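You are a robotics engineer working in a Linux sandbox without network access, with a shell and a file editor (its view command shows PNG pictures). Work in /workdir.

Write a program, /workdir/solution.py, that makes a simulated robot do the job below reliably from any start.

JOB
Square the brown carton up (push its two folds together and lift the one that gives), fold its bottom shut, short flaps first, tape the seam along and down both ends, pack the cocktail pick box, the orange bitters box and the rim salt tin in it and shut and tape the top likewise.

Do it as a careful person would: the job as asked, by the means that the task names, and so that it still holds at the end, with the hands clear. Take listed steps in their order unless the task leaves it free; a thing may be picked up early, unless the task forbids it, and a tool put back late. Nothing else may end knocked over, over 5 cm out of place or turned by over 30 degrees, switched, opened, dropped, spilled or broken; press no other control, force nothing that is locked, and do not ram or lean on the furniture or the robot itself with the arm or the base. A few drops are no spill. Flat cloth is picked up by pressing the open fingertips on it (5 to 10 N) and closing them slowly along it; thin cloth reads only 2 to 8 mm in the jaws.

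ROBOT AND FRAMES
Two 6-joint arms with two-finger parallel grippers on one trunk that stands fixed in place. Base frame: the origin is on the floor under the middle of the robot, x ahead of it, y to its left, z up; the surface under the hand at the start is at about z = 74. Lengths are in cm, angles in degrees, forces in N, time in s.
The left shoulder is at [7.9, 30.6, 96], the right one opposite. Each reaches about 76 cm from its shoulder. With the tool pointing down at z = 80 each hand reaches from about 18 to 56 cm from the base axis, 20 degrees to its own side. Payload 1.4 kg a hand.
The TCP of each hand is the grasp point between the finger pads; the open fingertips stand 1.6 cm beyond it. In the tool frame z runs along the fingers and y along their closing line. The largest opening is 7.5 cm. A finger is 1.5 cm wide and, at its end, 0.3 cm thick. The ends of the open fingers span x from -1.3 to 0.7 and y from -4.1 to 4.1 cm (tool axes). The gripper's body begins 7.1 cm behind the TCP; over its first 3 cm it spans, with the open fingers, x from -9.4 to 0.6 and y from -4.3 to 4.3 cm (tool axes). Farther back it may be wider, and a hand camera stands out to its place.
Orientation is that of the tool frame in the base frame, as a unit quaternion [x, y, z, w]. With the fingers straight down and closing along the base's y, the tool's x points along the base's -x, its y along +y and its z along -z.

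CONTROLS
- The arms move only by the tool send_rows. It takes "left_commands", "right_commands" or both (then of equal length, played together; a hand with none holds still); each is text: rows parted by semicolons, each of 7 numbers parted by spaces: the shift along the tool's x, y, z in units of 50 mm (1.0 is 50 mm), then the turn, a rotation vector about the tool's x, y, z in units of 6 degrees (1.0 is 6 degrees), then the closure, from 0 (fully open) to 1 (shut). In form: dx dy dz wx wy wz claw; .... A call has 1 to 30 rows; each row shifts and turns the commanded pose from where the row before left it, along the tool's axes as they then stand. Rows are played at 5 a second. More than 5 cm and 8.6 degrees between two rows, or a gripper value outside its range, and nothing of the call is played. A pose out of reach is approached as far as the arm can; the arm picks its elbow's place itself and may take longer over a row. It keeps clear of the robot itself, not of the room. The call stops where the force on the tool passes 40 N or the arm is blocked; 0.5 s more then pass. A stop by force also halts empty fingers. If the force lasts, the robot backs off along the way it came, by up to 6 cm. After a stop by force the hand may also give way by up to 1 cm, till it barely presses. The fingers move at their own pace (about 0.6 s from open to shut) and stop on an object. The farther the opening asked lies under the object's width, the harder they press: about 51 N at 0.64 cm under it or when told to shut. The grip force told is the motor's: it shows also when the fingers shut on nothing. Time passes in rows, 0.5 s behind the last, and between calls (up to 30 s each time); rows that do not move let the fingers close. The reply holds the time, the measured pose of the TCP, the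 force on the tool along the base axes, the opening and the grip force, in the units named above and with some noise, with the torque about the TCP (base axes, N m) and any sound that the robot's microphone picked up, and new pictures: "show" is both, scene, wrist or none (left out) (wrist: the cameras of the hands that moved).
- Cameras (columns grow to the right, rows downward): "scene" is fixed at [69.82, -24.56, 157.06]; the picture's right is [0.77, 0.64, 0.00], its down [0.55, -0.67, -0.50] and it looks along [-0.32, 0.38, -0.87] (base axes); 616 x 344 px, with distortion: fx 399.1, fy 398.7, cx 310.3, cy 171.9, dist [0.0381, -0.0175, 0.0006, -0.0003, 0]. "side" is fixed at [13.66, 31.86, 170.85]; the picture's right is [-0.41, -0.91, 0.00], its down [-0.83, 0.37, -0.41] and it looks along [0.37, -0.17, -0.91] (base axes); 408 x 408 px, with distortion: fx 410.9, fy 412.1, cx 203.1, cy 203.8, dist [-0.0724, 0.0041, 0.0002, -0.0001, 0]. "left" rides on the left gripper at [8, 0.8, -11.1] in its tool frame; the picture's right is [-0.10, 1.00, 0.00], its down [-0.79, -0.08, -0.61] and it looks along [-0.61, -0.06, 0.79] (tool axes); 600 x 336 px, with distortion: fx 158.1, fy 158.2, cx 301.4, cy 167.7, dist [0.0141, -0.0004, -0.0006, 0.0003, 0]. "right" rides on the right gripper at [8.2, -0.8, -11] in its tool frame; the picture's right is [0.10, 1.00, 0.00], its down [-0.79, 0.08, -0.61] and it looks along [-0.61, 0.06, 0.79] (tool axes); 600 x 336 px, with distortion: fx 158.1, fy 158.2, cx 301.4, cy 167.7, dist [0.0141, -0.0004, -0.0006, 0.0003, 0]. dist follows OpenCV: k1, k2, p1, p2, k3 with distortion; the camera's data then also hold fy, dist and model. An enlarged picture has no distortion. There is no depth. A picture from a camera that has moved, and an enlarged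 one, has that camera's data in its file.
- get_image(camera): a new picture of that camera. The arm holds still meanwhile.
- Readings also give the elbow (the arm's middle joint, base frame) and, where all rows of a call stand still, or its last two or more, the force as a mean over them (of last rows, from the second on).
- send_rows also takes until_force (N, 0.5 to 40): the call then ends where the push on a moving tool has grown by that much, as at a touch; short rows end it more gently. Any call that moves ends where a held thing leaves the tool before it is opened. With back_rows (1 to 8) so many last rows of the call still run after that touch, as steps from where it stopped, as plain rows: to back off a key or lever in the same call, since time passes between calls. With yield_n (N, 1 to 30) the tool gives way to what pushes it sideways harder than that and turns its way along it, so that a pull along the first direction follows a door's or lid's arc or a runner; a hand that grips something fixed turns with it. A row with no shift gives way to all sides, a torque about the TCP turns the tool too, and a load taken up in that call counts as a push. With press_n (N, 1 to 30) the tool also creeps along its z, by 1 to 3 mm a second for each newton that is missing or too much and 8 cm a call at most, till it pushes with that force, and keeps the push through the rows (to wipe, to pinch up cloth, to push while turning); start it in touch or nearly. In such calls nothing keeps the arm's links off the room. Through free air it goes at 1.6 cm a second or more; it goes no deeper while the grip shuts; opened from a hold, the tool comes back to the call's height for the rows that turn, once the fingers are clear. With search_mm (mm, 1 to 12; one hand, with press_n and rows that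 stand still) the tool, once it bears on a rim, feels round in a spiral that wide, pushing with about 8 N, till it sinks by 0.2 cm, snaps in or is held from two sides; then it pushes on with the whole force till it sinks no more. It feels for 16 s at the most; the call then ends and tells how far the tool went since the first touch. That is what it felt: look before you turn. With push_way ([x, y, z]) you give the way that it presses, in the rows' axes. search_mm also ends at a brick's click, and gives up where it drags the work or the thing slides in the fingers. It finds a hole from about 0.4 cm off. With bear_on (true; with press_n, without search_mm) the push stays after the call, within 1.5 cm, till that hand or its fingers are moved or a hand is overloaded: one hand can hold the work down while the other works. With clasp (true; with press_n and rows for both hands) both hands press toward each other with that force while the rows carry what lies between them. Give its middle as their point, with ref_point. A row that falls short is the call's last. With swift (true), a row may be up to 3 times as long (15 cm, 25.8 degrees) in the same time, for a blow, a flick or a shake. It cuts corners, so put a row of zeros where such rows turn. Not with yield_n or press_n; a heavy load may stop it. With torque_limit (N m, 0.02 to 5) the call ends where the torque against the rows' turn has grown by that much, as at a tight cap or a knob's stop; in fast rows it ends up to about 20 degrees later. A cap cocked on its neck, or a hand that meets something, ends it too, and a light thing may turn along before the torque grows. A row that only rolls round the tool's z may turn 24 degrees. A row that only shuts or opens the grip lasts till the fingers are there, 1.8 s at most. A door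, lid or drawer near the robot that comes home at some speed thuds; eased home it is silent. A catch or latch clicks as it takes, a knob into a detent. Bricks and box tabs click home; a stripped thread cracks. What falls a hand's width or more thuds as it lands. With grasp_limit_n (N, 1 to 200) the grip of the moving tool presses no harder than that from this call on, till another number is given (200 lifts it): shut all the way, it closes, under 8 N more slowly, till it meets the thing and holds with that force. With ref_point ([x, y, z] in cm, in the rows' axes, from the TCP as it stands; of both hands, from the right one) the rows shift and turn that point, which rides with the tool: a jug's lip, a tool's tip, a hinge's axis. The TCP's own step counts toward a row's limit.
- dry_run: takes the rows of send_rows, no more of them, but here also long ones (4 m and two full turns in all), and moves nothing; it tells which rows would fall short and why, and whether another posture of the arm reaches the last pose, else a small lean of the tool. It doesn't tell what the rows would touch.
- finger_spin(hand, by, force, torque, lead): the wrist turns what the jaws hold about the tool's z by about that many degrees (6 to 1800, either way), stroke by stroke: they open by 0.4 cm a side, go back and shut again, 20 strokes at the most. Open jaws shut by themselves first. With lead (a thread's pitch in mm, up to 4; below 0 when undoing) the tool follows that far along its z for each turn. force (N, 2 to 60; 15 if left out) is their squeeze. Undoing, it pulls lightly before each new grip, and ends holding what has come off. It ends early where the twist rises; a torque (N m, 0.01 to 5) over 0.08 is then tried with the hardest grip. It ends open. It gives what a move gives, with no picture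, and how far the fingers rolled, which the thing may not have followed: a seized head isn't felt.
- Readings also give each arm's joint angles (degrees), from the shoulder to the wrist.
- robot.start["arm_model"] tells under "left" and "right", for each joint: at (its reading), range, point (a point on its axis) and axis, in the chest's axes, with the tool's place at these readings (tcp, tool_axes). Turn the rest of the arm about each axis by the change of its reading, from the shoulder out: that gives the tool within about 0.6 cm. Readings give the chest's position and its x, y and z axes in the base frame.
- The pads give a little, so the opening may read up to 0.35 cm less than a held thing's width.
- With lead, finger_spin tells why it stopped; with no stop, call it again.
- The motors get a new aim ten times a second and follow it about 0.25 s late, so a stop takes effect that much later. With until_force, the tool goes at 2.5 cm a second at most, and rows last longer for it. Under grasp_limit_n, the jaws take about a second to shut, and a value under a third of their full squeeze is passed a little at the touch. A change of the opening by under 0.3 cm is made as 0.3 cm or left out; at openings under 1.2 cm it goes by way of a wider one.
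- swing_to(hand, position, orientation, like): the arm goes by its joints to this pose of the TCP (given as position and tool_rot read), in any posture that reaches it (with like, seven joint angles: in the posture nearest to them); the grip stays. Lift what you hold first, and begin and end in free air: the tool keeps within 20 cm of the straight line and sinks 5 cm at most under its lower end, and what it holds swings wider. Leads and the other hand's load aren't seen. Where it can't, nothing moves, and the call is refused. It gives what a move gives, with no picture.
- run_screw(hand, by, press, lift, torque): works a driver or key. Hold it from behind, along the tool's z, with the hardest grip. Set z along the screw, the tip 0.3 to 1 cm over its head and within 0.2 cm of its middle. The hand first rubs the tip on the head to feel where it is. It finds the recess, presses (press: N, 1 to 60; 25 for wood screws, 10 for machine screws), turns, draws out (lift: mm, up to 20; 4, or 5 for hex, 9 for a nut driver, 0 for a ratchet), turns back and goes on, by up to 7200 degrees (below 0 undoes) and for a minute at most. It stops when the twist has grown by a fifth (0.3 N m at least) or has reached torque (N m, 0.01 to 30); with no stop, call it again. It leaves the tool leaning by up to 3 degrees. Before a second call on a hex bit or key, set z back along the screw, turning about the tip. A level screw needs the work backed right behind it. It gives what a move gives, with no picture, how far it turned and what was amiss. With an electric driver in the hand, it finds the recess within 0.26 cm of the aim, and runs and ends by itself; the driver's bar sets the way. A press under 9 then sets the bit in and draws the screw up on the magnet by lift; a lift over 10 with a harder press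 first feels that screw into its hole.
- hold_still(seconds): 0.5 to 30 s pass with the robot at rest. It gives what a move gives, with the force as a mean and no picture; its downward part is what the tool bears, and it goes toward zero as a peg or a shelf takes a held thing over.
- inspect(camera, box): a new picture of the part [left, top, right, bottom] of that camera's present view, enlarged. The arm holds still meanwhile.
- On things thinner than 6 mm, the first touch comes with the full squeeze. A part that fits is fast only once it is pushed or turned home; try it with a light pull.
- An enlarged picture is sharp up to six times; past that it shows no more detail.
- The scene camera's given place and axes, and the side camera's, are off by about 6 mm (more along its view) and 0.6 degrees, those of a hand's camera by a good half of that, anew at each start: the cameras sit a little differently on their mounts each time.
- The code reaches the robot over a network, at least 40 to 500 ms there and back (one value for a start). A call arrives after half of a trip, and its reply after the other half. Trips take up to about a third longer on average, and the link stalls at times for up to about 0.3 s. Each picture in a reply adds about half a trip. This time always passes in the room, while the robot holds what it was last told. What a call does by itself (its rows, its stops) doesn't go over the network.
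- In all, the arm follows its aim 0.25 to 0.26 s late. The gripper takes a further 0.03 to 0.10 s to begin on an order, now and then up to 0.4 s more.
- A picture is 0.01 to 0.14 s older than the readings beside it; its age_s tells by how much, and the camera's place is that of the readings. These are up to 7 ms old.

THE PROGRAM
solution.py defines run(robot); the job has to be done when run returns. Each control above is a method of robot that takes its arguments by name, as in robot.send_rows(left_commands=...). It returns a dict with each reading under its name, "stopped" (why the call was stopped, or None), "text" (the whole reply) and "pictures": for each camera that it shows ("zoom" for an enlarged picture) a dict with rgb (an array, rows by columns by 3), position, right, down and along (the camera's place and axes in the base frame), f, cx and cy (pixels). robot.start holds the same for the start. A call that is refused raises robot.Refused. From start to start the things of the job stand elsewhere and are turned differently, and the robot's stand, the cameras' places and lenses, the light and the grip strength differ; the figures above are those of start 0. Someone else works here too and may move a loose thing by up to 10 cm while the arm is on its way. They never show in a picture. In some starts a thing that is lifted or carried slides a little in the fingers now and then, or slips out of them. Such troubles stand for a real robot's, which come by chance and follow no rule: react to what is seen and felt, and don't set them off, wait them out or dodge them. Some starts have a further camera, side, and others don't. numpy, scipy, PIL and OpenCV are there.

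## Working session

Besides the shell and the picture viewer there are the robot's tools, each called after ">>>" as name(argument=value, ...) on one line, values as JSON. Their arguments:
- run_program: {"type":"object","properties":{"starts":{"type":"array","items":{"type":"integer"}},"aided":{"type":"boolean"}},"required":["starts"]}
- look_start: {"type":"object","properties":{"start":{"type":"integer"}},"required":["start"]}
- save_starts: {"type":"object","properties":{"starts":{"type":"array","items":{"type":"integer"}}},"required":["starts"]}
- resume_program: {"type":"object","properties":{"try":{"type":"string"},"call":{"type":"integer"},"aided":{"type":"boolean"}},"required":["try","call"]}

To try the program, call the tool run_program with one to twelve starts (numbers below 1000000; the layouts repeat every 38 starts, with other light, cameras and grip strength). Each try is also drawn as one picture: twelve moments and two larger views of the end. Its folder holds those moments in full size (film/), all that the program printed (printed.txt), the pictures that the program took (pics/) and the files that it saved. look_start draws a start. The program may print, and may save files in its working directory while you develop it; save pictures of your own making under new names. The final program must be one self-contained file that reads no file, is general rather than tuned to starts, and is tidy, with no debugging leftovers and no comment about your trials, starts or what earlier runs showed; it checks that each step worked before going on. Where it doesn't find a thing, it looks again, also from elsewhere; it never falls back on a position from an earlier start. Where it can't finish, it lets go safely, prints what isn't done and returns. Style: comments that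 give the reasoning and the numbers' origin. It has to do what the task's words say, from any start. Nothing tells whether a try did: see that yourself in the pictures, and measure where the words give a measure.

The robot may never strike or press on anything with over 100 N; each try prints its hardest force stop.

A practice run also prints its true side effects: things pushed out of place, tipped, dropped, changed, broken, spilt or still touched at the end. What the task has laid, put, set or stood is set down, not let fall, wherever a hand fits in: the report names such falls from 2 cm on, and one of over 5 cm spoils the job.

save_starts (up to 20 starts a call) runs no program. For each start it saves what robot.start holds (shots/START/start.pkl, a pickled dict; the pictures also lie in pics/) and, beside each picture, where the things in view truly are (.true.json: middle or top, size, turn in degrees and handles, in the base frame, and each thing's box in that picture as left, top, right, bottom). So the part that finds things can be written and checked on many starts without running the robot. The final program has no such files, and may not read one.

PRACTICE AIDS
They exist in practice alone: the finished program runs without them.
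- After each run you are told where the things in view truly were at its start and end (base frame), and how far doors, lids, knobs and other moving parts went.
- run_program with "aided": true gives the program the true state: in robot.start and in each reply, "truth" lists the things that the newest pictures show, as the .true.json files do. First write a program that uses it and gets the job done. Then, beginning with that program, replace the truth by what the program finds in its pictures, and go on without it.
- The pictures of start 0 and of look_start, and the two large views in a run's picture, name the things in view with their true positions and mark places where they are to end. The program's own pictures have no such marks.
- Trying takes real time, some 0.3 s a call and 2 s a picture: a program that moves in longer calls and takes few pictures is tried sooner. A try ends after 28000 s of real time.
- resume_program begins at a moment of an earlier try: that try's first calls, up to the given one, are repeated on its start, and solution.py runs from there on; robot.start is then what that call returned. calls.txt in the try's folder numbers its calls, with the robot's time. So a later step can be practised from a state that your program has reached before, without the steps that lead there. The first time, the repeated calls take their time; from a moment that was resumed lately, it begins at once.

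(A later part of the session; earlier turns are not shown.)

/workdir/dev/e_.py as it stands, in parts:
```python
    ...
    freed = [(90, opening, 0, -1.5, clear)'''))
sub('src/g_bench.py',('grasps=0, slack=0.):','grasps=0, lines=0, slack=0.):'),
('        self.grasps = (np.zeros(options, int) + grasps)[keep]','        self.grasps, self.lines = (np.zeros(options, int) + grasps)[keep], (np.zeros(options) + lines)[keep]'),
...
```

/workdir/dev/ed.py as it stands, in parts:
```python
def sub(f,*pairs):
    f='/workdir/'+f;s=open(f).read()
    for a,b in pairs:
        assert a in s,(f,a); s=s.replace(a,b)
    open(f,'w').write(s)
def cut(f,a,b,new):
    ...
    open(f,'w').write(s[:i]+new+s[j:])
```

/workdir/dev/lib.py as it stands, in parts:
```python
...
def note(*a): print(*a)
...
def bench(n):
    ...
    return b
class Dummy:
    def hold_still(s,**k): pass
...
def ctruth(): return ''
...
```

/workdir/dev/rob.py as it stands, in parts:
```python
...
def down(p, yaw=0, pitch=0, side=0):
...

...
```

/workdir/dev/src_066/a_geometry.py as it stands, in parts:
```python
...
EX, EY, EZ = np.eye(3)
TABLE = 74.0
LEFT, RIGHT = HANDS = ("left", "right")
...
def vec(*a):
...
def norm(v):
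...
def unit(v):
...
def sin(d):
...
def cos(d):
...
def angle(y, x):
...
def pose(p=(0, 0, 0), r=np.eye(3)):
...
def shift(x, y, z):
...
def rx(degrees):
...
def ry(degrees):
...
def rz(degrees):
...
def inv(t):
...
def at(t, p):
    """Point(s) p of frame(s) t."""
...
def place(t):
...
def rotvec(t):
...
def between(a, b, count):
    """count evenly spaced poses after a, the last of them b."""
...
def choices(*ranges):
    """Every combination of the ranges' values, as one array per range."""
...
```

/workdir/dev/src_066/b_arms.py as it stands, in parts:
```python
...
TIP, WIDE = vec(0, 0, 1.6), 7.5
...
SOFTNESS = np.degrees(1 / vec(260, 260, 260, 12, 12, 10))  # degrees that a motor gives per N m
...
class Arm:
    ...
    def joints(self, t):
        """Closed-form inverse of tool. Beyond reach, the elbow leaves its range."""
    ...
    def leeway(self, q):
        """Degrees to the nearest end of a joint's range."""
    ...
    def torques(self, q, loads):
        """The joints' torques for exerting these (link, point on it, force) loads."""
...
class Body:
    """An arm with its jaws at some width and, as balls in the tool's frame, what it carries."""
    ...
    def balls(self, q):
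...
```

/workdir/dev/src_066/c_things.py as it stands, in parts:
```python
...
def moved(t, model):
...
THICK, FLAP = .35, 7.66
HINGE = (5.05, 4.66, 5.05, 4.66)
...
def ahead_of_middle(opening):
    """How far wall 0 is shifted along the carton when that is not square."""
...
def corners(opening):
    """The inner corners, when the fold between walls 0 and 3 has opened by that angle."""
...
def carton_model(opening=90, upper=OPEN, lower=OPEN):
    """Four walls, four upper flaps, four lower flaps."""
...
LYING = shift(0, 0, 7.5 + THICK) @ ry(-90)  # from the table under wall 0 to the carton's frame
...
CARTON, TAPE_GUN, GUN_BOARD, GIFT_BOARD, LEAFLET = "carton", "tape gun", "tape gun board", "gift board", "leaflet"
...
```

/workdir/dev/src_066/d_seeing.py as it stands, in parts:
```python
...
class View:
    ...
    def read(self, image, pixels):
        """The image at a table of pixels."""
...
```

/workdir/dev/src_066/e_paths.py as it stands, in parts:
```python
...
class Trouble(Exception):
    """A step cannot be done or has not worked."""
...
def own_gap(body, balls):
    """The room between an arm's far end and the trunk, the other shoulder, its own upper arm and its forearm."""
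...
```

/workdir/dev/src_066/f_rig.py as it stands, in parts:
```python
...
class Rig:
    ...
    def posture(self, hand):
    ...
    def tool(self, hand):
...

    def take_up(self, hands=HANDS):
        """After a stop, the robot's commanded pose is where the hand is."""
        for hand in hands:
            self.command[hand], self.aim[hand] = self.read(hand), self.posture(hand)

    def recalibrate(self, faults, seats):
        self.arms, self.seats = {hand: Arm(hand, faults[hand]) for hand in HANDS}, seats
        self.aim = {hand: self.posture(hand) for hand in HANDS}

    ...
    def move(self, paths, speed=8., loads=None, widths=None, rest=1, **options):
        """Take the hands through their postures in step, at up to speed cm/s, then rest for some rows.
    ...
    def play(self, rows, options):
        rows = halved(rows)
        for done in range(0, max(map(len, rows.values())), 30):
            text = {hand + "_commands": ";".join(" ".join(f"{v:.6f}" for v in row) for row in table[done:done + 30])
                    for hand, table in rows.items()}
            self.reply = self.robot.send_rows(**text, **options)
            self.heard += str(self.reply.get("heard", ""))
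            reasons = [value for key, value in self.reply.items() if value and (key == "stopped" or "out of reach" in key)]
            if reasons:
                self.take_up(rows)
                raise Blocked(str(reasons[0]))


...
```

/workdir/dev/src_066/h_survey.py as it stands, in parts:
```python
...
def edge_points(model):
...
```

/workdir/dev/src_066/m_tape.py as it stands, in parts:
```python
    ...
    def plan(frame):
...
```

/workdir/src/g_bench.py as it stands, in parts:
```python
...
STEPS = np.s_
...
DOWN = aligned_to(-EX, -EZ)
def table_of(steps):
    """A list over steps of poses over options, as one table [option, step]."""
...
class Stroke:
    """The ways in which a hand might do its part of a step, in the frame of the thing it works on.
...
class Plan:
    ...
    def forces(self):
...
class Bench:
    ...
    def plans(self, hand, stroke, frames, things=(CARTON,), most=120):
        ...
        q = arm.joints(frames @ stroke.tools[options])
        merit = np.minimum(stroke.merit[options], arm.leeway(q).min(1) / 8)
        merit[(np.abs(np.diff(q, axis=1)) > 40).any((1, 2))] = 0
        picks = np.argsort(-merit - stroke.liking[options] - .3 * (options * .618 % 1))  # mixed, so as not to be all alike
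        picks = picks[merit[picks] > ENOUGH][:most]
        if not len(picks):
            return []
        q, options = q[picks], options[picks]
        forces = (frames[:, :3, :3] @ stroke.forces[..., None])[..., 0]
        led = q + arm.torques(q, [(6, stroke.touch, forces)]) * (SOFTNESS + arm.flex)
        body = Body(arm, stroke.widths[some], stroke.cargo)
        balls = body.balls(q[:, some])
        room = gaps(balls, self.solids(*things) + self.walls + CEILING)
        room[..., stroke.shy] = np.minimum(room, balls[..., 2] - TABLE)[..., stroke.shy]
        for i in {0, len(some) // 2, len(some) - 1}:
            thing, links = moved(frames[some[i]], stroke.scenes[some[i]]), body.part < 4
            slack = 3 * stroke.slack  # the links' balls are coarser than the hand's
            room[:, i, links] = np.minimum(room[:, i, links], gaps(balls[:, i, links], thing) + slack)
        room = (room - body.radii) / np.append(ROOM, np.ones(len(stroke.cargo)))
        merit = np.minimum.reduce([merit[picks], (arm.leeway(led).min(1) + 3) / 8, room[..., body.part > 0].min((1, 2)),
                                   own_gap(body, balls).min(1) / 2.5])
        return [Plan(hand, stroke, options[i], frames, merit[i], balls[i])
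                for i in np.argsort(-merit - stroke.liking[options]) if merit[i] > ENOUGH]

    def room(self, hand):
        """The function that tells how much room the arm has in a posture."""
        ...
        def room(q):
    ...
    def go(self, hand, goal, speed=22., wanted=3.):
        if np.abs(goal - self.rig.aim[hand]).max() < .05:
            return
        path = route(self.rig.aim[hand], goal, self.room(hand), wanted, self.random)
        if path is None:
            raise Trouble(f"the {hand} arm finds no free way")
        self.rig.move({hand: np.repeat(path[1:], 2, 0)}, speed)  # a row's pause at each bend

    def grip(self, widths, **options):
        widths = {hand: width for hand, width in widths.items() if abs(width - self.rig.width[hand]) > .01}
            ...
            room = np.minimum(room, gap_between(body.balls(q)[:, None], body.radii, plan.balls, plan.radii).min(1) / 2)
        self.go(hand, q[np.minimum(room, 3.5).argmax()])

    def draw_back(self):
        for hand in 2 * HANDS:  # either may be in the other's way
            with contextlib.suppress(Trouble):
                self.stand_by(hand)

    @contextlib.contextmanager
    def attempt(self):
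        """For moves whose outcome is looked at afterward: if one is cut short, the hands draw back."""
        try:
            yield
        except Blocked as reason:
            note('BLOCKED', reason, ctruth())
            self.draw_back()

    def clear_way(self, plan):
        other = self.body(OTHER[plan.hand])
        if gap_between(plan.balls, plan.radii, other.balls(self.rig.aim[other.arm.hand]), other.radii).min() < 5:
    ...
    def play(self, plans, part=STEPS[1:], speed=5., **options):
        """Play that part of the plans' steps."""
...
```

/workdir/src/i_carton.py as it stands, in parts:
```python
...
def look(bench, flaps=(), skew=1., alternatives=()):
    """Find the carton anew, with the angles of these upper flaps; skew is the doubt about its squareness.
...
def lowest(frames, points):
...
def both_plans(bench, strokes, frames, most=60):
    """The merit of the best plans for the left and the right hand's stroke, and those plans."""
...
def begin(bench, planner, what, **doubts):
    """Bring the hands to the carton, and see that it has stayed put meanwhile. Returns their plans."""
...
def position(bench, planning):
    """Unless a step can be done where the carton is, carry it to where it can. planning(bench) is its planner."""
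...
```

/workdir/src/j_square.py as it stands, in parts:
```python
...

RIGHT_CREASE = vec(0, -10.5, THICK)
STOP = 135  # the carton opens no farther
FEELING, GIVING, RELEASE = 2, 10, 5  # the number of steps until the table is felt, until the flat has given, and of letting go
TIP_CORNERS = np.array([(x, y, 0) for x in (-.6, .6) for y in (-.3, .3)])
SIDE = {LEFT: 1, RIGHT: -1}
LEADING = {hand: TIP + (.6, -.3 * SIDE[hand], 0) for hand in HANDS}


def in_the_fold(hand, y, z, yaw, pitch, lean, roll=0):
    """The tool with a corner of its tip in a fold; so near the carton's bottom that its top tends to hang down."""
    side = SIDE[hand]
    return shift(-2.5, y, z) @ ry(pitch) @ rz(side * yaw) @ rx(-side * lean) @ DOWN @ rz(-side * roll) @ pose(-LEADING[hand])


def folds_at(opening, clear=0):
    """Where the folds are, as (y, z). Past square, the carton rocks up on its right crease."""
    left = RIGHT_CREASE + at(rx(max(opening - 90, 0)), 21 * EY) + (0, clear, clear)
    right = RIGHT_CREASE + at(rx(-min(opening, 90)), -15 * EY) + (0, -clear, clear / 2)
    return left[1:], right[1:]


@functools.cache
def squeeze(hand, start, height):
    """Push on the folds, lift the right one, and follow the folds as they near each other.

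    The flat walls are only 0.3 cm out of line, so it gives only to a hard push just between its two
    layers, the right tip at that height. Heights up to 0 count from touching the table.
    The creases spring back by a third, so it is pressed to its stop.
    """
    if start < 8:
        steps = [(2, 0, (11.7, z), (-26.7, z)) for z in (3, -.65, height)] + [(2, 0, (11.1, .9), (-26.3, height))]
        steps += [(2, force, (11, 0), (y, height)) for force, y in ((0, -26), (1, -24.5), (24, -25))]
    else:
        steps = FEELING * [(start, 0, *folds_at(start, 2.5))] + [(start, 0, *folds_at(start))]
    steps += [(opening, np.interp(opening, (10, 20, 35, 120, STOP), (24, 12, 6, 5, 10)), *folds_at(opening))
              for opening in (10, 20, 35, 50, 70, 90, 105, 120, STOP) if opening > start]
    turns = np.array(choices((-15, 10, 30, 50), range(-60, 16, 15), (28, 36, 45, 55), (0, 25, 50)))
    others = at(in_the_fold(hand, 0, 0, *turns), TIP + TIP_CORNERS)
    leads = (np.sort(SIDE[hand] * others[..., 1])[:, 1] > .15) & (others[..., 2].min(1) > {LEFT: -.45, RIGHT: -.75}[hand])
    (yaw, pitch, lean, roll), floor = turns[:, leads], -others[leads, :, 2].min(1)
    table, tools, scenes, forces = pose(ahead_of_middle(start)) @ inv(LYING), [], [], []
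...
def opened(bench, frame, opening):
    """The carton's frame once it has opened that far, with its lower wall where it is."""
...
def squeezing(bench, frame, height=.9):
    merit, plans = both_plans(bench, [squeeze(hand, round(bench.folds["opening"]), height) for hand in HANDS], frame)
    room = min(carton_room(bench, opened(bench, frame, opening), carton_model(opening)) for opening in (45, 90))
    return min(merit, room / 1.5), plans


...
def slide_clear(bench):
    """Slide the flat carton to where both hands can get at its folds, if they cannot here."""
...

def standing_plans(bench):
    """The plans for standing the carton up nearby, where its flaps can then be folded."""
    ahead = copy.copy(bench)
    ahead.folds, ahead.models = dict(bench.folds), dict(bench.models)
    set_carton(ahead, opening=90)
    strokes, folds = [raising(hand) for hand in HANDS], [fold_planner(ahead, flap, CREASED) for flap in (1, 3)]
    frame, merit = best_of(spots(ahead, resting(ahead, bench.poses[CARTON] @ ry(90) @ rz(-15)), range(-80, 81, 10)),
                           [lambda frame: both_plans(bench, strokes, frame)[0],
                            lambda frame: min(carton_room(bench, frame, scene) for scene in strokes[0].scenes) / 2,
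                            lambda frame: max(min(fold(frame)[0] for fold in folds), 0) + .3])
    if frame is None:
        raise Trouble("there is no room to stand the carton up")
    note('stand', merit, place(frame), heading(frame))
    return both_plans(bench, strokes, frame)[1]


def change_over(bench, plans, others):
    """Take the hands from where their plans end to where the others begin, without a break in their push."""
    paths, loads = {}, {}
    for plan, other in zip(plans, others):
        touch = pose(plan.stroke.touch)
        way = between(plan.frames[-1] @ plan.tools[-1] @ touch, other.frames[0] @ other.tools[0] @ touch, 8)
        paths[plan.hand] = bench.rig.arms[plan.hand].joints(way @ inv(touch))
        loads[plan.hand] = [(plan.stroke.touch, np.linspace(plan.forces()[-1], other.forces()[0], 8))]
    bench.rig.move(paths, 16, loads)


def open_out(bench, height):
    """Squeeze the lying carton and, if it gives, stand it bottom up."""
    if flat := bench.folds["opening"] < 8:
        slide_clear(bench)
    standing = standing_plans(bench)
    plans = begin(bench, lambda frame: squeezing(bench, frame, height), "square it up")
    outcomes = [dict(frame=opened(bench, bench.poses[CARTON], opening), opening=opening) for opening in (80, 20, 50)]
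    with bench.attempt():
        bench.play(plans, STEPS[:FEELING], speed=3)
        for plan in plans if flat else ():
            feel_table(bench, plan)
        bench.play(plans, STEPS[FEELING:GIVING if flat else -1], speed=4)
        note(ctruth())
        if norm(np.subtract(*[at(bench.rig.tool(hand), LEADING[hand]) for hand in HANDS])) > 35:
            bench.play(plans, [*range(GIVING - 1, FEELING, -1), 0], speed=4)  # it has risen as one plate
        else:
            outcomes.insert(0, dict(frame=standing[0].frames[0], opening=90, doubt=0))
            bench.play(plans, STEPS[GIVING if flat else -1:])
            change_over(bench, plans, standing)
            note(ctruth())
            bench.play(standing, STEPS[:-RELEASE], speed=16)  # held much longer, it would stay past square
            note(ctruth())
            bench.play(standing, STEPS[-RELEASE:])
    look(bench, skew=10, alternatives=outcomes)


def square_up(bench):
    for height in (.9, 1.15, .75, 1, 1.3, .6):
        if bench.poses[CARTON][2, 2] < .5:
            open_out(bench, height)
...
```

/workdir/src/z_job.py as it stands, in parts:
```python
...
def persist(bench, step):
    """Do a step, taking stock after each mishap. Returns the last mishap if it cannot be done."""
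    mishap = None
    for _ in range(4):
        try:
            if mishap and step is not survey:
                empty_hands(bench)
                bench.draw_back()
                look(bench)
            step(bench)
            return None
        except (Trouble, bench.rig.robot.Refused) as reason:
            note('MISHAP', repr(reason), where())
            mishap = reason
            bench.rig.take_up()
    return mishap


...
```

```bash
cd /workdir/dev; cat > /tmp/e1.py <<'E'
from ed import *
sub('src/f_rig.py',
('''            self.reply = self.robot.send_rows(**text, **options)
            self.heard += str(self.reply.get("heard", ""))
            reasons = [value for key, value in self.reply.items() if value and (key == "stopped" or "out of reach" in key)]
''','''            try:
                self.reply = self.robot.send_rows(**text, **options)
                self.heard += str(self.reply.get("heard", ""))
                reasons = [value for key, value in self.reply.items() if value and (key == "stopped" or "out of reach" in key)]
            except self.robot.Refused as refusal:
                reasons = [refusal]
'''),
('''    def recalibrate(''','''    def mend_command(self, hand):
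        """A hand that rests off its aim in free air shows that a stop has left its command elsewhere."""
        miss = inv(self.arms[hand].tool(self.aim[hand])) @ self.tool(hand)
        if norm(place(miss)) > .4 or norm(rotvec(miss)) > 3:
            note('mend', hand, place(miss), rotvec(miss))
            self.command[hand] = self.command[hand] + self.posture(hand) - self.aim[hand]
            self.move({hand: [self.aim[hand]]})

    def recalibrate('''),
('''    def take_up(self, hands=HANDS):''','''    def upward_force(self, hand):
        return self.reply[hand + "_ft_force"][2]

    def take_up(self, hands=HANDS):'''))
sub('src/g_bench.py',
('''# a row's pause at each bend
''','''# a row's pause at each bend
        self.rig.mend_command(hand)
'''),
('''    @contextlib.contextmanager
    def attempt(self):
        """For moves whose outcome is looked at afterward: if one is cut short, the hands draw back."""
''','''    def back_out(self, hands):
        """Withdraw the hands along their fingers; together, or one would shove what is between them."""
        paths = {}
        for hand in hands:
            arm, body = self.rig.arms[hand], self.body(hand)
            q = arm.joints(self.rig.tool(hand) @ shift(0, 0, -np.arange(9.)))
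            free = np.cumprod((arm.leeway(q[1:]) > 0) & (own_gap(body, body.balls(q[1:])) > 0))
            paths[hand] = q[np.cumsum(free)]
        with contextlib.suppress(Blocked):
            self.rig.move(paths, 5)

    @contextlib.contextmanager
    def attempt(self, plans):
        """For moves whose outcome is looked at afterward: if one is cut short, the hands draw back."""
'''),
('''ctruth())
            self.draw_back()''','''ctruth())
            self.back_out([plan.hand for plan in plans])
            self.draw_back()'''),
('''        merit = np.minimum.reduce([merit[picks], (arm.leeway(led).min(1) + 3) / 8, room[..., body.part > 0].min((1, 2)),
                                   own_gap(body, balls).min(1) / 2.5])
''','''        merit = np.minimum.reduce([merit[picks], room[..., body.part > 0].min((1, 2)), own_gap(body, balls).min(1) / 2.5])
        if stroke.forces.any():  # the robot judges the postures that it is told, not those that it takes
            led = q + arm.torques(q, [(6, stroke.touch, (frames[:, :3, :3] @ stroke.forces[..., None])[..., 0])]) * (SOFTNESS + arm.flex)
            told = own_gap(Body(arm), Body(arm).balls(led[:, norm(stroke.forces).argmax()]))
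            merit = np.minimum.reduce([merit, (arm.leeway(led).min(1) + 3) / 8, told / 2])
'''),
('''        forces = (frames[:, :3, :3] @ stroke.forces[..., None])[..., 0]
        led = q + arm.torques(q, [(6, stroke.touch, forces)]) * (SOFTNESS + arm.flex)
        body''','''        body'''))
sub('src/z_job.py',('''            mishap = reason
            bench.rig.take_up()
''','''            mishap = reason
'''))
E
python3 /tmp/e1.py 2>&1 || (cp /tmp/e1.py e_tmp.py; python3 e_tmp.py); cd ..; grep -n "attempt()\|take_up" src/*.py; cat src/l_handle.py src/m_tape.py
```

```text
Traceback (most recent call last):
  File "/tmp/e1.py", line 1, in <module>
    from ed import *
ModuleNotFoundError: No module named 'ed'
src/f_rig.py:18:        self.take_up()
src/f_rig.py:37:    def take_up(self, hands=HANDS):
src/f_rig.py:100:                self.take_up(rows)
src/i_carton.py:187:    with bench.attempt():
src/j_square.py:126:        with bench.attempt():
src/j_square.py:167:    with bench.attempt():
src/j_square.py:195:            with bench.attempt():
src/k_fold.py:126:    with bench.attempt():
src/m_tape.py:107:    with bench.attempt():


# ---------------------------------------------------------------- taking up and setting down

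GUN_WEIGHT, GUN_MIDDLE = 3.6, vec(2.5, -.5, 0)
LIFT = 5.


def locate(bench, name, hand=None):
    """Find a loose thing anew; if it does not show from here, look for it with that hand's camera."""
    views = pictures(bench)
    for _ in range(3):
        t, model, others = bench.poses[name], bench.models[name], bench.solids(name)
        x, share, count = fit(lambda x: moved(slid(t, x), model), (2, 2, 10), views, others)
        results = [(share * (count > 15), slid(t, x))]
        if first(results[0]) < .5:
            results += [find(model, views, vec(*place(t)[:2], TABLE + base + RESTS[name]), 16, TURNS[name], others)[::-1]
                        for base in (BOARD, 0)]
        share, t = max(results, key=first)
        note('locate', name, share, len(results), terr(name, t))
        if share > .35:
            bench.poses[name] = t
            return
        views += tour(bench, hand or min(HANDS, key=lambda hand: norm(MOUNT[hand] - place(t))), place(bench.poses[name]), 3)
    raise Trouble(f"the {name} is lost from sight")


def grasping(name, tools, liking=0., grasps=None):
    """Come down on a thing with open jaws. Played backward, it is letting go."""
    above = shift(0, 0, LIFT) @ tools
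    return Stroke(table_of([above, shift(0, 0, LIFT / 2) @ tools, tools]), 3 * [MODELS[name]], min(WIDTHS[name] + 2.6, WIDE),
                  touching=10, liking=liking, grasps=np.arange(len(tools)) if grasps is None else grasps)


@functools.cache
def grasp_tools(name):
    """The ways to hold a thing, as the tool's poses in its frame, and how they are liked."""
    along, heights = {TAPE_GUN: ((-6.5, -8, -10), [-1.6]), PICKS: (np.arange(-3, 3.1, .75), [-.3]),
                      BITTERS: (range(-3, 4), (-.4, .7)), SALT: ([-.2], (-.4, .6))}[name]
    x, z, yaw, pitch = choices(along, heights, (0, 180)[:1 + (name == TAPE_GUN)], (-50, -40, -30, -20, -10, *range(0, 33, 4)))
    return (tips_at(x, HANDLE_Y * (name == TAPE_GUN), z, rz(yaw) @ ry(pitch) @ DOWN),
            -np.abs(pitch) / 300 - np.abs(x) / 40 - (z - z.min()) / 12)


@functools.cache
def any_grasp(name):
    tools, liking = grasp_tools(name)
    grasps, alike = choices(range(len(tools)), range(0, 360, {TAPE_GUN: 360, SALT: 20}.get(name, 180)))
    grasps = grasps.astype(int)
    return grasping(name, rz(alike) @ tools[grasps], liking[grasps], grasps)


def matching(takes, leaves):
    """The merit of the best plans for taking and for leaving a thing that hold it alike, and those plans."""
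    best = {plan.grasp: plan for plan in leaves[::-1]}
    pairs = [(plan, best[plan.grasp]) for plan in takes if plan.grasp in best]
    return max([(min(a.merit, b.merit), (a, b)) for a, b in pairs], key=liked, default=(-1, ()))


def reach_for(bench, name, planner):
    """Bring a hand over the thing, and see that it has stayed put meanwhile. Returns the planner's plans."""
    for _ in range(4):
        t = bench.poses[name]
        merit, plans = planner(t)
        if not plans:
            raise Trouble(f"the hands cannot get at the {name}")
        note('take', name, merit, plans[0].hand)
        bench.ready(plans[0])
        locate(bench, name, plans[0].hand)
        change = bench.poses[name] @ inv(t)
        if norm(at(change @ t, BALLS[name][:, :3]) - at(t, BALLS[name][:, :3])).max() < 1.2:
            plans[0].frames = change @ plans[0].frames
            bench.ready(plans[0])
            return plans
    raise Trouble(f"the {name} does not stay put")


def take(bench, name, plan):
    rig, hand, t = bench.rig, plan.hand, bench.poses[name]
    bench.play([plan])
    bench.grip({hand: 0}, grasp_limit_n=200 if name == TAPE_GUN else 15)  # the goods' boxes are thin
    held = inv(plan.frames[-1] @ plan.tools[-1]) @ t
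    bench.held[hand] = name, held, plan
    if not holds(bench, hand):
        del bench.held[hand]
        bench.grip({hand: WIDE})
        bench.play([plan], STEPS[::-1])
        raise Trouble(f"the fingers have missed the {name}")
    bench.homes.setdefault(name, bench.poses.pop(name))
    bench.cargo[hand] = cargo_of(name, held)
    if name == TAPE_GUN:
        rig.borne[hand] = [(at(held, GUN_MIDDLE), GUN_WEIGHT * EZ)]
    rig.move({hand: bench.postures(plan)[::-1]}, 5)


def cargo_of(name, held):
    return np.column_stack([at(held, BALLS[name][:, :3]), BALLS[name][:, 3]])


def holds(bench, hand):
    return abs(bench.rig.opening(hand) - WIDTHS[bench.held[hand][0]] + .1) < .5


def let_go(bench, hand, width):
    del bench.held[hand]
    bench.cargo[hand], bench.rig.borne[hand] = NOTHING, []
    bench.rig.move({hand: [bench.rig.aim[hand]]}, 4)
    bench.grip({hand: width})


def set_down(bench, plan):
    hand, name = plan.hand, bench.held[plan.hand][0]
    bench.clear_way(plan)
    bench.go(hand, bench.postures(plan)[0], 15)
    bench.rig.move({hand: bench.postures(plan)}, 4)
    let_go(bench, hand, plan.stroke.widths[-1])
    bench.poses[name] = plan.frames[-1]
    bench.play([plan], STEPS[::-1], 8)


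def empty_hands(bench):
    """Put what is still held back where it was taken from, and find what has fallen."""
    for hand, (name, held, plan) in list(bench.held.items()):
        if holds(bench, hand):
            set_down(bench, plan)
        else:
            t = bench.rig.tool(hand) @ held
            let_go(bench, hand, WIDE)
            bench.poses[name] = shift(t[0, 3], t[1, 3], TABLE + RESTS[name]) @ rz(heading(t))
            bench.draw_back()
            locate(bench, name)


def fetching(bench, name, hand, start):
    """The planner for taking the thing from the start to some goal."""
    def plans(t):
        return bench.plans(hand, any_grasp(name), t, [name], 200)

    takes = plans(start)
    return lambda goal: matching(takes, takes and plans(goal))


def transfer(bench, name, goal):
    plans = reach_for(bench, name, lambda t: max([fetching(bench, name, hand, t)(goal) for hand in HANDS], key=liked))
    take(bench, name, plans[0])
    set_down(bench, plans[1])
    locate(bench, name)


def resting_places(bench, name):
    """Poses in which the thing lies free, wholly on a board or wholly on the table; the nearest first."""
    t, balls = bench.poses[name], BALLS[name]
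    x, y, turn, base = choices(range(-30, 31, 2), range(-30, 31, 2), range(-180, 180, 15) if name != SALT else [0], (0, BOARD))
    poses = shift(t[0, 3] + x, t[1, 3] + y, TABLE + base + RESTS[name]) @ rz(heading(t) + turn)
    order = np.argsort(np.hypot(x, y) + np.abs(turn) / 15)
    poses, base = poses[order], base[order]
    points, foot = at(poses, balls[:, :3]), balls[:, 3] > RESTS[name] - .1
    off_boards = gaps(points[:, foot] * (1, 1, 0) + TABLE * EZ, bench.solids(*set(bench.poses) - {GUN_BOARD, GIFT_BOARD}))
    steady = np.where(base > 0, off_boards.max(1) < .1, (off_boards - balls[foot, 3]).min(1) > 1.5)
    steady &= gaps(points[:, foot], bench.off_table).min(1) > 4
    room = gaps(points, bench.solids(name, GUN_BOARD, GIFT_BOARD) + bench.walls + TRUNK) - balls[:, 3]
    return poses[steady & (room.min(1) > 3)]


def within_reach(bench, name, judge):
    """If the judge does not like where the thing lies, lay it where it does."""
    t = bench.poses[name]
    if (merit := judge(t)) < .3:
        fetchers = [fetching(bench, name, hand, t) for hand in HANDS]
        goal, better = best_of(resting_places(bench, name)[:3000],
                               [judge, lambda goal: max(fetch(goal)[0] for fetch in fetchers)], .7)
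        note('fetch', name, merit, better, goal is not None and (place(goal) - place(t), heading(goal) - heading(t)))
        if goal is not None and better > merit + .1:
            transfer(bench, name, goal)


# ---------------------------------------------------------------- taping
# The seam's frame lies on the shut flaps, with x the way that the gun travels.

SEAM = shift(0, 0, HINGE[0] + THICK / 2) @ rz(90)
END, LEG = 10.5 + THICK, 5.5  # the end walls' outer faces, and how far the tape goes down them
# Only with the hand's camera toward its nose can the wrist hang the gun nose down.
GUN_GRASP = shift(-6.5, HANDLE_Y, 0) @ rz(180) @ DOWN
PRESSING = 4  # the number of steps in which the long flaps are pressed shut
CUTTING = 3  # the number of steps in which the tape is cut


def gun_stroke(steps, scene, held, liking):
    """Each step is the roller's (x, z), how far the nose points forward, and the roller's (x, z) force."""
    tools = [SEAM @ shift(x, 0, z) @ ry(-lean) @ aligned_to(-EZ, EY) @ pose(-ROLLER) @ inv(held) for x, z, lean, *_ in steps]
    return Stroke(table_of(tools), len(steps) * [scene], forces=[SEAM[:3, :3] @ (ahead, 0, up) for *_, ahead, up in steps],
                  touch=at(held, ROLLER), cargo=cargo_of(TAPE_GUN, held), liking=liking)


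def taping(bench):
    """The strokes of the hand that holds the carton and of the gun: at the near end, along the top, at the far end.

    The tape sticks only under a few newtons, more than the carton's friction on the table takes.
    So the other hand presses on the flaps ahead of the gun at first, and beside it at last.
    """
    held = bench.held[RIGHT][1] if RIGHT in bench.held else inv(GUN_GRASP)
    upper, lower, r = bench.folds["upper"], bench.folds["lower"], ROLLER_RADIUS
    shut = carton_model(90, SHUT, lower)
    near, far = vec(8, 16, 25), vec(-56, -64, -72)  # so that the gun's frame and its blade clear the end walls
    # At an edge, the roller is let round it before the push changes direction, or it would catch there.
    steps = PRESSING * [(-END - r - 3, -LEG, near, 0, 0)] + [
        (-END - r - .5, -LEG, near, 0, 0), (-END - r, -LEG, near, 4, 0), (-END - r, -2.5, near, 4, 0), (-END - r, -.5, near, 4, 0),
        (-END - r, r, near, 4, 0), (-END + 1.3, r + .2, near, 0, 0), (-END + 1.7, r, near, 0, -7), (-5.5, r, near, 0, -8)]
    y, yaw, pitch, flip = choices((0, 2, 4), (-30, -15, 0, 15, 30), range(-60, 61, 15), (90, 270))
    holding = [(7.2, 7, 0), (7.2, 3.2, 2), (6, 1.7, 10)] + (len(steps) - 3) * [(5, .3, 16)]
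    ahead = Stroke(table_of([tips_at(0, y, SEAM[2, 3] + z, rz(yaw) @ rx(pitch) @ rz(flip) @ DOWN) for _, z, _ in holding]),
                   [carton_model(90, np.maximum(upper, fold), lower) for fold in (0, 54, 70)] + (len(steps) - 3) * [shut],
                   [width for width, *_ in holding], [-force * EZ for *_, force in holding], touching=4, liking=-np.abs(yaw) / 150 - y / 15)
    near_end = ahead, gun_stroke(steps, shut, held, -np.abs(near - 16) / 100)

    steps = [(-5, r, 12, 0, -8), (-1, r, -10, 0, -9), (3.5, r, -35, 0, -8), (8, r, far, 0, -6)]
    top = gun_stroke(steps, shut, held, -np.abs(far + 64) / 100)

    steps = 2 * [(8, r, far, 0, -6)] + [
        (END - .6, r, far, 0, -6), (END + r + .2, -1.3, far, 0, 0), (END + r, -1.6, far, -4, 0), (END + r, -2.5, far, -4, 0),
        (END + r, -LEG, far, -4, 0), (END + r, -LEG, -45, -4, 0), (END + r + .9, -LEG, -26, -3, 0), (END + r + 3.5, -LEG, -26, 0, 0)]
    turn = any_way((8, 22, 38, 52, 66))
    way, x, y = choices(range(len(turn)), (-5.2, 0, 5.2), (-6, -2, 2, 6))
    heights = [3] + (len(steps) - 1) * [.3]
    beside = Stroke(table_of([tips_at(x, y, SEAM[2, 3] + z, turn[way.astype(int)]) for z in heights]), len(steps) * [shut],
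                    forces=[-17 * (z < 1) * EZ for z in heights], liking=-np.abs(x) / 40 - np.abs(y - 1) / 30)
    return near_end, top, (beside, gun_stroke(steps, shut, held, -np.abs(far + 64) / 100))


def gun_taking(bench, t):
    return best_plan(bench, grasping(TAPE_GUN, GUN_GRASP[None]), t, [RIGHT], things=[TAPE_GUN])


def seam_planner(bench):
    """The planner for taping from whichever end is handier. Its plans are those for the near end."""
    near_end, top, far_end = taping(bench)

    def plan(frame):
        merit = 1
        for stroke in (far_end[1], near_end[1], top):
            if (merit := min(merit, best_plan(bench, stroke, frame, [RIGHT])[0])) < 0:
                return -1, ()
        near, plans = both_plans(bench, near_end, frame)
        merit = min(merit, near, both_plans(bench, far_end, frame, 300)[0] if plans else -1)
        return (merit, plans) if merit > 0 else (-1, ())
    return lambda frame: max(plan(frame), plan(frame @ rz(180)), key=first)


def rolled(bench, plans, part):
    """Play these steps, and tell whether the tape was heard running off the roll without parting."""
    bench.rig.heard = ""
    bench.play(plans, part, speed=4)
    return "rip" in bench.rig.heard and "snap" not in bench.rig.heard


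def lay_strip(bench):
    """One pass of the gun. Tells whether the tape has run from the foot of the near leg to that of the far one."""
    plans = begin(bench, seam_planner(bench), "tape it")
    (_, top, far_end), frame = taping(bench), plans[0].frames[0]
    bench.play(plans, STEPS[:PRESSING], speed=4)
    bench.play(plans, STEPS[PRESSING:PRESSING + 2], speed=3)  # the tape may part and start anew while the roller settles
    ran = [rolled(bench, plans, STEPS[PRESSING + 2:PRESSING + 4]), rolled(bench, plans, STEPS[PRESSING + 4:])]
    if not all(ran) or bench.lag(plans[1]) > 3:
        note(ran, bench.lag(plans[1]))
        bench.play(plans[1:], STEPS[::-1])
        bench.play(plans[:1], STEPS[:1])
        return False
    set_carton(bench, upper=SHUT)
    bench.play(plans[:1], STEPS[:1])
    plans, last = best_plan(bench, top, frame, [RIGHT])[1], both_plans(bench, far_end, frame, 3000)[1]
    if not plans or not last:
        return False
    bench.stand_by(LEFT, plans[0])
    ran.append(rolled(bench, plans, STEPS[:]))
    bench.grip({LEFT: 0})
    bench.play(last[1:], STEPS[:1])
    bench.go(LEFT, bench.postures(last[0])[0])
    bench.play(last, STEPS[:2], speed=4)
    ran += [rolled(bench, last, STEPS[2:-CUTTING - 1]), rolled(bench, last, STEPS[-CUTTING - 1:-CUTTING])]
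    note(ran, ctruth())
    with bench.attempt():
        bench.play(last, STEPS[-CUTTING:])
        bench.play(last[:1], STEPS[:1])
        bench.stand_by(LEFT, last[1])
    return all(ran)


def shows_tape(bench, views):
    """Tell whether both halves of the seam are of a clearly stronger colour than the flaps beside it."""
    x, y = np.meshgrid(np.linspace(-9, 9, 10), (-1.2, 1.2, -5, 5))
    points = at(bench.poses[CARTON] @ SEAM, np.stack([x, y, 0 * x], -1))
    strength = np.ma.array([norm(view.read(view.chroma, view.project(points))) for view in views],
                           mask=[~view.shows(points) for view in views])
    ratios = strength[:, :2] / np.ma.median(strength[:, 2:], (1, 2), keepdims=True)
    note('tape ratio', [np.ma.median(half) for half in np.split(ratios, 2, 2)])
    return all(np.ma.median(half) > 1.2 for half in np.split(ratios, 2, 2))


def tape_seam(bench):
    for _ in range(3):
        within_reach(bench, TAPE_GUN, lambda t: gun_taking(bench, t)[0])
        position(bench, seam_planner)
        rest, = reach_for(bench, TAPE_GUN, lambda t: gun_taking(bench, t))
        take(bench, TAPE_GUN, rest)
        laid = lay_strip(bench)
        set_down(bench, rest)
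        if shows_tape(bench, look(bench, alternatives=[dict(upper=(54, 90, 54, 90))])) and laid:
            set_carton(bench, upper=SHUT)
            return
    raise Trouble("the tape does not stick")


def put_gun_back(bench):
    home, t = bench.homes[TAPE_GUN], bench.poses[TAPE_GUN]
    if norm(place(t) - place(home)) > 2 or abs(wrap(heading(t) - heading(home))) > 12:
        transfer(bench, TAPE_GUN, home)
```

```bash
cd /workdir/dev; cat > e_tmp.py <<'E'
from ed import *
f='src/j_square.py'
cut(f,'RIGHT_CREASE = vec','@functools.cache\ndef drag','''RIGHT_CREASE = vec(0, -10.5, THICK)
AJAR, STOP = 8, 135  # from which opening on the carton gives easily, and how far it opens
FEELING, GIVING, RELEASE = 1, 10, 5  # the step that feels the table, the steps until the flat has given, and those of letting go
TIP_CORNERS = np.array([(x, y, 0) for x in (-.6, .6) for y in (-.3, .3)])
SIDE = {LEFT: 1, RIGHT: -1}
LEADING = {hand: TIP + (.6, -.3 * SIDE[hand], 0) for hand in HANDS}


def in_the_fold(hand, y, z, yaw, pitch, lean, roll=0):
    """The tool with a corner of its tip in a fold; so near the carton's bottom that its top tends to hang down."""
    side = SIDE[hand]
    return shift(-1.8, y, z) @ ry(pitch) @ rz(side * yaw) @ rx(-side * lean) @ DOWN @ rz(-side * roll) @ pose(-LEADING[hand])


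def folds_at(opening):
    """Where the folds are, as (y, z). Past square, the carton rocks up on its right crease."""
    left = RIGHT_CREASE + at(rx(max(opening - 90, 0)), 21 * EY)
    right = RIGHT_CREASE + at(rx(-min(opening, 90)), -15 * EY)
    return left[1:], right[1:]


def pointed_turns(hand):
    """The turns in which one corner of the tip leads, and the others leave room for the groove of the fold as it turns."""
    turns = np.array(choices((-15, 10, 30, 50), range(-60, 16, 15), (28, 36, 45, 55), (0, 25, 50)))
    _, y, z = at(in_the_fold(hand, 0, 0, *turns), TIP + TIP_CORNERS).T
    behind = SIDE[hand] * y
    return turns[:, (np.sort(behind, 0)[1] > .15) & (z.min(0) > -.45) & ((z + {LEFT: 1.2, RIGHT: .7}[hand] * behind).min(0) > -.01)]


def forked_turns():
    """The turns in which the right hand's open fingers are one above the other, the upper one a little ahead."""
    turns = np.array(choices((-15, 10, 30, 50), range(-45, 16, 15), (48, 58, 68), (-25, 0, 25, 50)))
    x, y, z = in_the_fold(RIGHT, 0, 0, *turns)[:, :3, 1].T
    return turns[:, (np.abs(x) < .45) & (np.abs(angle(y, z) - 28) < 12)]


@functools.cache
def squeeze(hand, start, height):
    """Push on the folds, lift the right one, and follow the folds as they near each other.

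    The flat walls are only 0.3 cm out of line, so it gives only to a hard push just between its two
    layers, the right tip at that height. Heights up to 0 count from touching the table.
    Where the right fold has risen already, its groove is too narrow to aim at, and the open jaws take it.
    The creases spring back by a third, so the carton is pressed to its stop.
    """
    forked, openings = start >= AJAR, [start] * 7 + [opening for opening in (10, 20, 35, 50, 70, 90, 105, 120, STOP) if opening > start]
    lefts, rights = np.array([folds_at(opening) for opening in openings]).transpose(1, 0, 2)
    pushes = np.interp(openings, (10, 20, 35, 120, STOP), (24, 12, 6, 5, 10))
    pushes[:6] = 0, 0, 0, 0, 0, 1
    lefts[:7] = [(11.7, 3), (11.7, -1.1), (11.7, .9), (11.1, .9)] + 3 * [(11, 0)]
    if forked:
        rights += [(np.interp(opening, (35, 50, 70, 90), (2.8, 1.8, .9, .3)), -.6) for opening in openings]
        rights[:5] += np.outer((5, 5, 5, 3, 1.5), (-cos(start / 2), sin(start / 2)))
    else:
        rights[:7] = [(-26.7, 3), (-26.7, -1.1)] + [(y, height) for y in (-26.7, -26.3, -26, -24.5, -25)]
    turns = forked_turns() if forked and hand == RIGHT else pointed_turns(hand)
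    floor = -at(in_the_fold(hand, 0, 0, *turns), TIP + TIP_CORNERS)[..., 2].min(1)
    table, tools, scenes, forces = pose(ahead_of_middle(start)) @ inv(LYING), [], [], []
    for opening, push, *tips in zip(openings, pushes, lefts, rights):
        mine, other = tips[::SIDE[hand]]
        tools.append(table @ in_the_fold(hand, mine[0], mine[1] + floor * (mine[1] <= 0), *turns))
        rocked = pose(RIGHT_CREASE) @ rx(max(opening - 90, 0)) @ pose(-RIGHT_CREASE)
        scenes.append(moved(table @ rocked @ LYING @ pose(-ahead_of_middle(opening)), carton_model(opening)))
        bearing = .2 * (mine[1] < .4) * EZ  # on the table, lest the tip ride up
        forces.append(push * (vec(0, *unit(other - mine)) - bearing) @ LYING[:3, :3])
    return Stroke(table_of(tools), scenes, 2.6 * (forked and hand == RIGHT), forces, LEADING[hand], 4 + 2 * forked,
                  turns[1] / 300 - turns[3] / 300 - np.abs(turns[2] - 45) / 100)


@functools.cache
def raising(hand, lying=True):
    """Tip the carton up between its folds, stand it on the table and let it spring square.

    It swivels between the tips, so it has to be well clear of the table as it turns. This is laid
    out in the frame in which it ends. As it springs, it is turned some way toward the robot.
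    """
    yaw, pitch, lean = choices((20, 35), (-75, -60, -45, -30, -15), (38, 50, 62))
    tipped = [(tilt, STOP, 10, lift, 0) for tilt, lift in zip(range(0, 91, 15), (0, 1.5, 2, 2, 2.5, 3.5, 4))] + [(90, STOP, 8, -1.5, 0)]
    freed = [(90, opening, 0, -1.5, clear) for opening, clear in ((STOP, 0), (120, 0), (105, 0), (90, 0), (90, 3))]
    steps = (tipped if lying else freed[::-1] + tipped[-1:]) + freed
    tools, scenes, forces = [], [], []
    for tilt, opening, force, lift, clear in steps:
        left, _, right, _ = corners(opening)
        model = moved(rz(-angle(right[0] - left[0], left[1] - right[1])) @ pose(-(left + right) / 2), carton_model(opening))
        height = lift - lowest(ry(tilt - 90), edge_points(model)) - HINGE[0] - FLAP
        frame = rz(angle(15, 21) - .45 * (opening - 90)) @ shift(0, 0, height) @ ry(tilt)
        tools.append(frame @ in_the_fold(hand, SIDE[hand] * (norm(left - right) / 2 + clear), 0, yaw, pitch - (STOP - opening) / 2, lean))
        scenes.append(moved(frame @ ry(-90), model))
        forces.append(-SIDE[hand] * force * frame[:3, 1])
    return Stroke(table_of(tools), scenes, 0., forces, LEADING[hand], 4, pitch / 400 + yaw / 200)


def touch_down(bench, plans, step, height):
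    """Come down from that height to a step of the plans, each hand only until it meets resistance."""
    for plan in plans:
        plan.frames = shift(0, 0, height) @ plan.frames
    for _ in range(8):
        bench.play(plans, [step], speed=4)
        aloft = [plan for plan in plans if bench.rig.upward_force(plan.hand) < 7]  # the joints' friction shows as up to 4 N
        for plan in aloft:
            plan.frames = shift(0, 0, -height / 8) @ plan.frames
        if not aloft:
            return


def feel_table(bench, plans):
    """Correct the plans by the height at which their fingertips seem to be when they touch the table."""
    touch_down(bench, [copy.copy(plan) for plan in plans], FEELING, 1.7)
    for plan in plans:
        error = lowest(bench.rig.tool(plan.hand), TIP + TIP_CORNERS) + .05 - TABLE  # so much the links give
        note('felt', plan.hand, error, bench.rig.reply[plan.hand + '_ft_force'])
        plan.frames = shift(0, 0, error) @ plan.frames


''')
s=open('/workdir/'+f).read()
i=s.index('def change_over')
s=s[:i]+'''def change_over(bench, plans, others):
    """Take the hands from where their plans end to where the others begin, without a break in their push."""
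    paths, loads = {}, {}
    for plan, other in zip(plans, others):
        touch = pose(plan.stroke.touch)
        way = between(plan.frames[-1] @ plan.tools[-1] @ touch, other.frames[0] @ other.tools[0] @ touch, 8)
        paths[plan.hand] = bench.rig.arms[plan.hand].joints(way @ inv(touch))
        loads[plan.hand] = [(plan.stroke.touch, np.linspace(plan.forces()[-1], other.forces()[0], 8))]
    bench.rig.move(paths, 10, loads, dict.fromkeys(HANDS, 0))


def tips_apart(bench):
    return norm(np.subtract(*[at(bench.rig.tool(hand), LEADING[hand]) for hand in HANDS]))


def open_out(bench, height):
    """Squeeze the lying carton and, if it gives, stand it bottom up."""
    if flat := bench.folds["opening"] < AJAR:
        slide_clear(bench)
    standing = standing_plans(bench)
    plans = begin(bench, lambda frame: squeezing(bench, frame, height), "square it up")
    outcomes = [dict(frame=opened(bench, bench.poses[CARTON], opening), opening=opening) for opening in (80, 20, 50)]
    with bench.attempt(plans):
        feel_table(bench, plans[:1 + flat])
        bench.play(plans, STEPS[FEELING + 1:GIVING if flat else -1], speed=4)
        note(ctruth())
        if tips_apart(bench) > 35:
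            bench.play(plans, [*range(GIVING - 1, FEELING + 1, -1), 0], speed=4)  # it has risen as one plate
        else:
            outcomes.insert(0, dict(frame=standing[0].frames[0], opening=90, doubt=0))
            bench.play(plans, STEPS[GIVING if flat else -1:])
            change_over(bench, plans, standing)
            note(tips_apart(bench), ctruth())
            for i in (1, 3, 5): bench.play(standing, STEPS[i:i + 2], speed=10)
            touch_down(bench, standing, -RELEASE - 1, 4.5)
            note(ctruth())
            bench.play(standing, STEPS[-RELEASE:])
    look(bench, skew=10, alternatives=outcomes)


def square_up(bench):
    for height in (.9, 1.15, .75, 1, 1.3, .6):
        if bench.poses[CARTON][2, 2] < .5:
            open_out(bench, height)
    if bench.poses[CARTON][2, 2] < .5:
        raise Trouble("the carton does not open")
    for seconds in (15, 30):  # the creases set with time
        if bench.folds["opening"] < 80:
            plans = begin(bench, position(bench, pressing), "square it up")
            with bench.attempt(plans):
                bench.play(plans, STEPS[:-RELEASE])
                bench.rig.robot.hold_still(seconds=seconds)
                bench.play(plans, STEPS[-RELEASE:])
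            look(bench, skew=10)
'''
s=s.replace('''def standing_plans(''','''def pressing(bench):
    return lambda frame: both_plans(bench, [raising(hand, False) for hand in HANDS], frame)


def standing_plans(''').replace('bench.attempt()','bench.attempt(plans)').replace('round(bench.folds["opening"]), height)','min(round(bench.folds["opening"]), 90), height)')
open('/workdir/'+f,'w').write(s)
sub('src/i_carton.py',('bench.attempt()','bench.attempt(plans)'))
sub('src/k_fold.py',('bench.attempt()','bench.attempt(plans)'))
sub('src/m_tape.py',('bench.attempt()','bench.attempt(last)'))
E
python3 e_tmp.py; cat t31.py; cat t21.py; grep -n "def dry" -A28 lib.py
```

```text
from lib import *
import lib
for n in ALL:
    b=dry(n);m,p=squeezing(b,b.poses[CARTON]);print(n,'%.2f'%m,[len(b.plans(h,squeeze(h,2,.9),b.poses[CARTON])) for h in HANDS],place(b.poses[CARTON])[:2].round(),round(heading(b.poses[CARTON],1)-90),end=' | ')
b=dry(0);b.poses={CARTON:pose()};set_carton(b,opening=90);b.walls=[]
F=[fold_planner(b,f,156) for f in (1,3)]
for sw in (20,35):
    lib.SWING=sw;raising.cache_clear();print('\nswing',sw,[len(raising(h).tools) for h in HANDS])
    for x in range(54,26,-3):
        print(x,' | '.join(''.join('%d'%min(9,10*m) if (m:=both_plans(b,[raising(h) for h in HANDS],shift(x,y,86.7)@rz(yaw-35.5+sw))[0])>0 else '.' for y in range(16,-17,-4)) for yaw in (-45,-30,-15,0,15,30,45)))
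from lib import *
import lib,re,traceback
N=[int(a) for a in sys.argv[2:]] or ALL[int(sys.argv[1])::2]
lib.where=lambda:''
for n in N:
    b=dry(n);t0=time.time();L=[];lib.note=lambda *a:L.append(' '.join('%.2f'%x if isinstance(x,float) else str(x) for x in a if not isinstance(x,list)))
    lib.rolled=lambda b,p,s:(b.play(p,s),True)[1];lib.shows_tape=lambda *a:True;lib.lies_inside=lambda b,n:(b.packed.update({n:b.poses.pop(n)}),1)
    def sq(b):
        slide_clear(b);s=standing_plans(b);p=begin(b,lambda f:squeezing(b,f),'square');mv=b.rig.move
        def chk(paths,*a):
            B={h:Body(b.rig.arms[h]) for h in HANDS};L_={h:B[h].balls(q) for h,q in paths.items()}
            L.append('over %.0f %.1f %.1f'%(min(b.rig.arms[h].leeway(q).min() for h,q in paths.items()),min(own_gap(B[h],L_[h]).min() for h in HANDS),gap_between(L_[LEFT],RADII,L_[RIGHT],RADII).min()))
        b.rig.move=chk;change_over(b,p,s);b.rig.move=mv;b.play(s);set_carton(b,s[0].frames[0],opening=90)
    try:
        for i,(what,f) in list(enumerate(JOB))[1:int(os.environ.get('Q',99))]:
            (sq if i==1 else f)(b);L.append('<%d %.0fs>'%(i,time.time()-t0))
    except Trouble as e: L.append(repr(e).upper())
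    s='|'.join(x for x in L if x)
    if not os.environ.get('V'): s='|'.join(x for x in L if x[:1] in('<','T') or x[:3] in('pos','fet','sli'))
    s=re.sub(r'(\d\.\d\d)\d+',r'\1',s)
    print(n,re.sub(r'array|np.float64|[\[\](),]| it\b|tape |ition|\.(?= )',"",s).replace('1.00','1').replace('0.','.').replace('  ',' '),'%.0fs'%(time.time()-t0),flush=True)
53:def dry(n):
54-    """bench whose moves only update the aims"""
55-    global look
56-    b=bench(n);r=b.rig;r.robot=Dummy();set_carton(b,b.poses[CARTON]@LYING)
57-    def move(paths,speed=8,loads=None,widths=None,rest=1,**o):
58-        for h,q in paths.items(): r.aim[h]=np.array(q)[-1];r.width[h]=float(np.ravel((widths or {}).get(h,r.width[h]))[-1])
59-    r.move=move;r.opening=lambda h:r.width[h];r.posture=lambda h:r.aim[h]
60-    G=globals();G['look']=lambda *a,**k:None;G['locate']=G['feel_gun']=G['look'];G['holds']=lambda *a:True
61-    return b
62-def top(b,extra=(),plans=(),sc=3.2):
63-    im=np.full((int(130*sc),int(160*sc),3),255,np.uint8)
64-    P=lambda p:np.int32(np.stack([(80-p[...,1])*sc,(105-p[...,0])*sc],-1))
65-    def draw(model,c):
66-        for sh,t in model:
67-            if sh.round: pts=np.array([(sh.half[0]*cos(a),sh.half[0]*sin(a),z*sh.half[2]) for a in range(0,360,20) for z in (-1,1)])
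68-            else: pts=np.array(list(itertools.product((-1,1),repeat=3)))*sh.half
69-            cv2.polylines(im,[cv2.convexHull(P(at(t,pts)))],True,c,1)
70-    draw(TRUNK,(0,0,0));draw(b.walls,(0,0,255));draw(b.off_table,(0,160,0));draw(b.solids(),(180,100,0));draw(extra,(255,0,0))
71-    for pl in plans:
72-        for p,r in zip(pl.balls[len(pl.balls)//2],pl.radii): cv2.circle(im,tuple(P(p).tolist()),int(r*sc),(120,120,120),1)
73-    for h in HANDS: cv2.circle(im,tuple(P(MOUNT[h]).tolist()),4,(0,0,0),-1)
74-    return im
75-def ctruth(): return ''
76-def why(b,hand,q):
77-    body,o=b.body(hand),b.body(OTHER[hand]);B=body.balls(q);d={k:moved(t,b.models[k]) for k,t in b.poses.items()};d.update(walls=b.walls,table=TABLE_TOP,ceil=CEILING)
78-    r={k:(gaps(B,m)-body.radii)[body.part>0].min() for k,m in d.items()};r['own']=own_gap(body,B)+1;r['other']=gap_between(B,body.radii,o.balls(b.rig.aim[o.arm.hand]),o.radii)
79-    return np.int32(q),{k:round(float(v),1) for k,v in r.items() if v<4}
80-_go=Bench.go
81-def go_(s,hand,goal,*a,**k):
```

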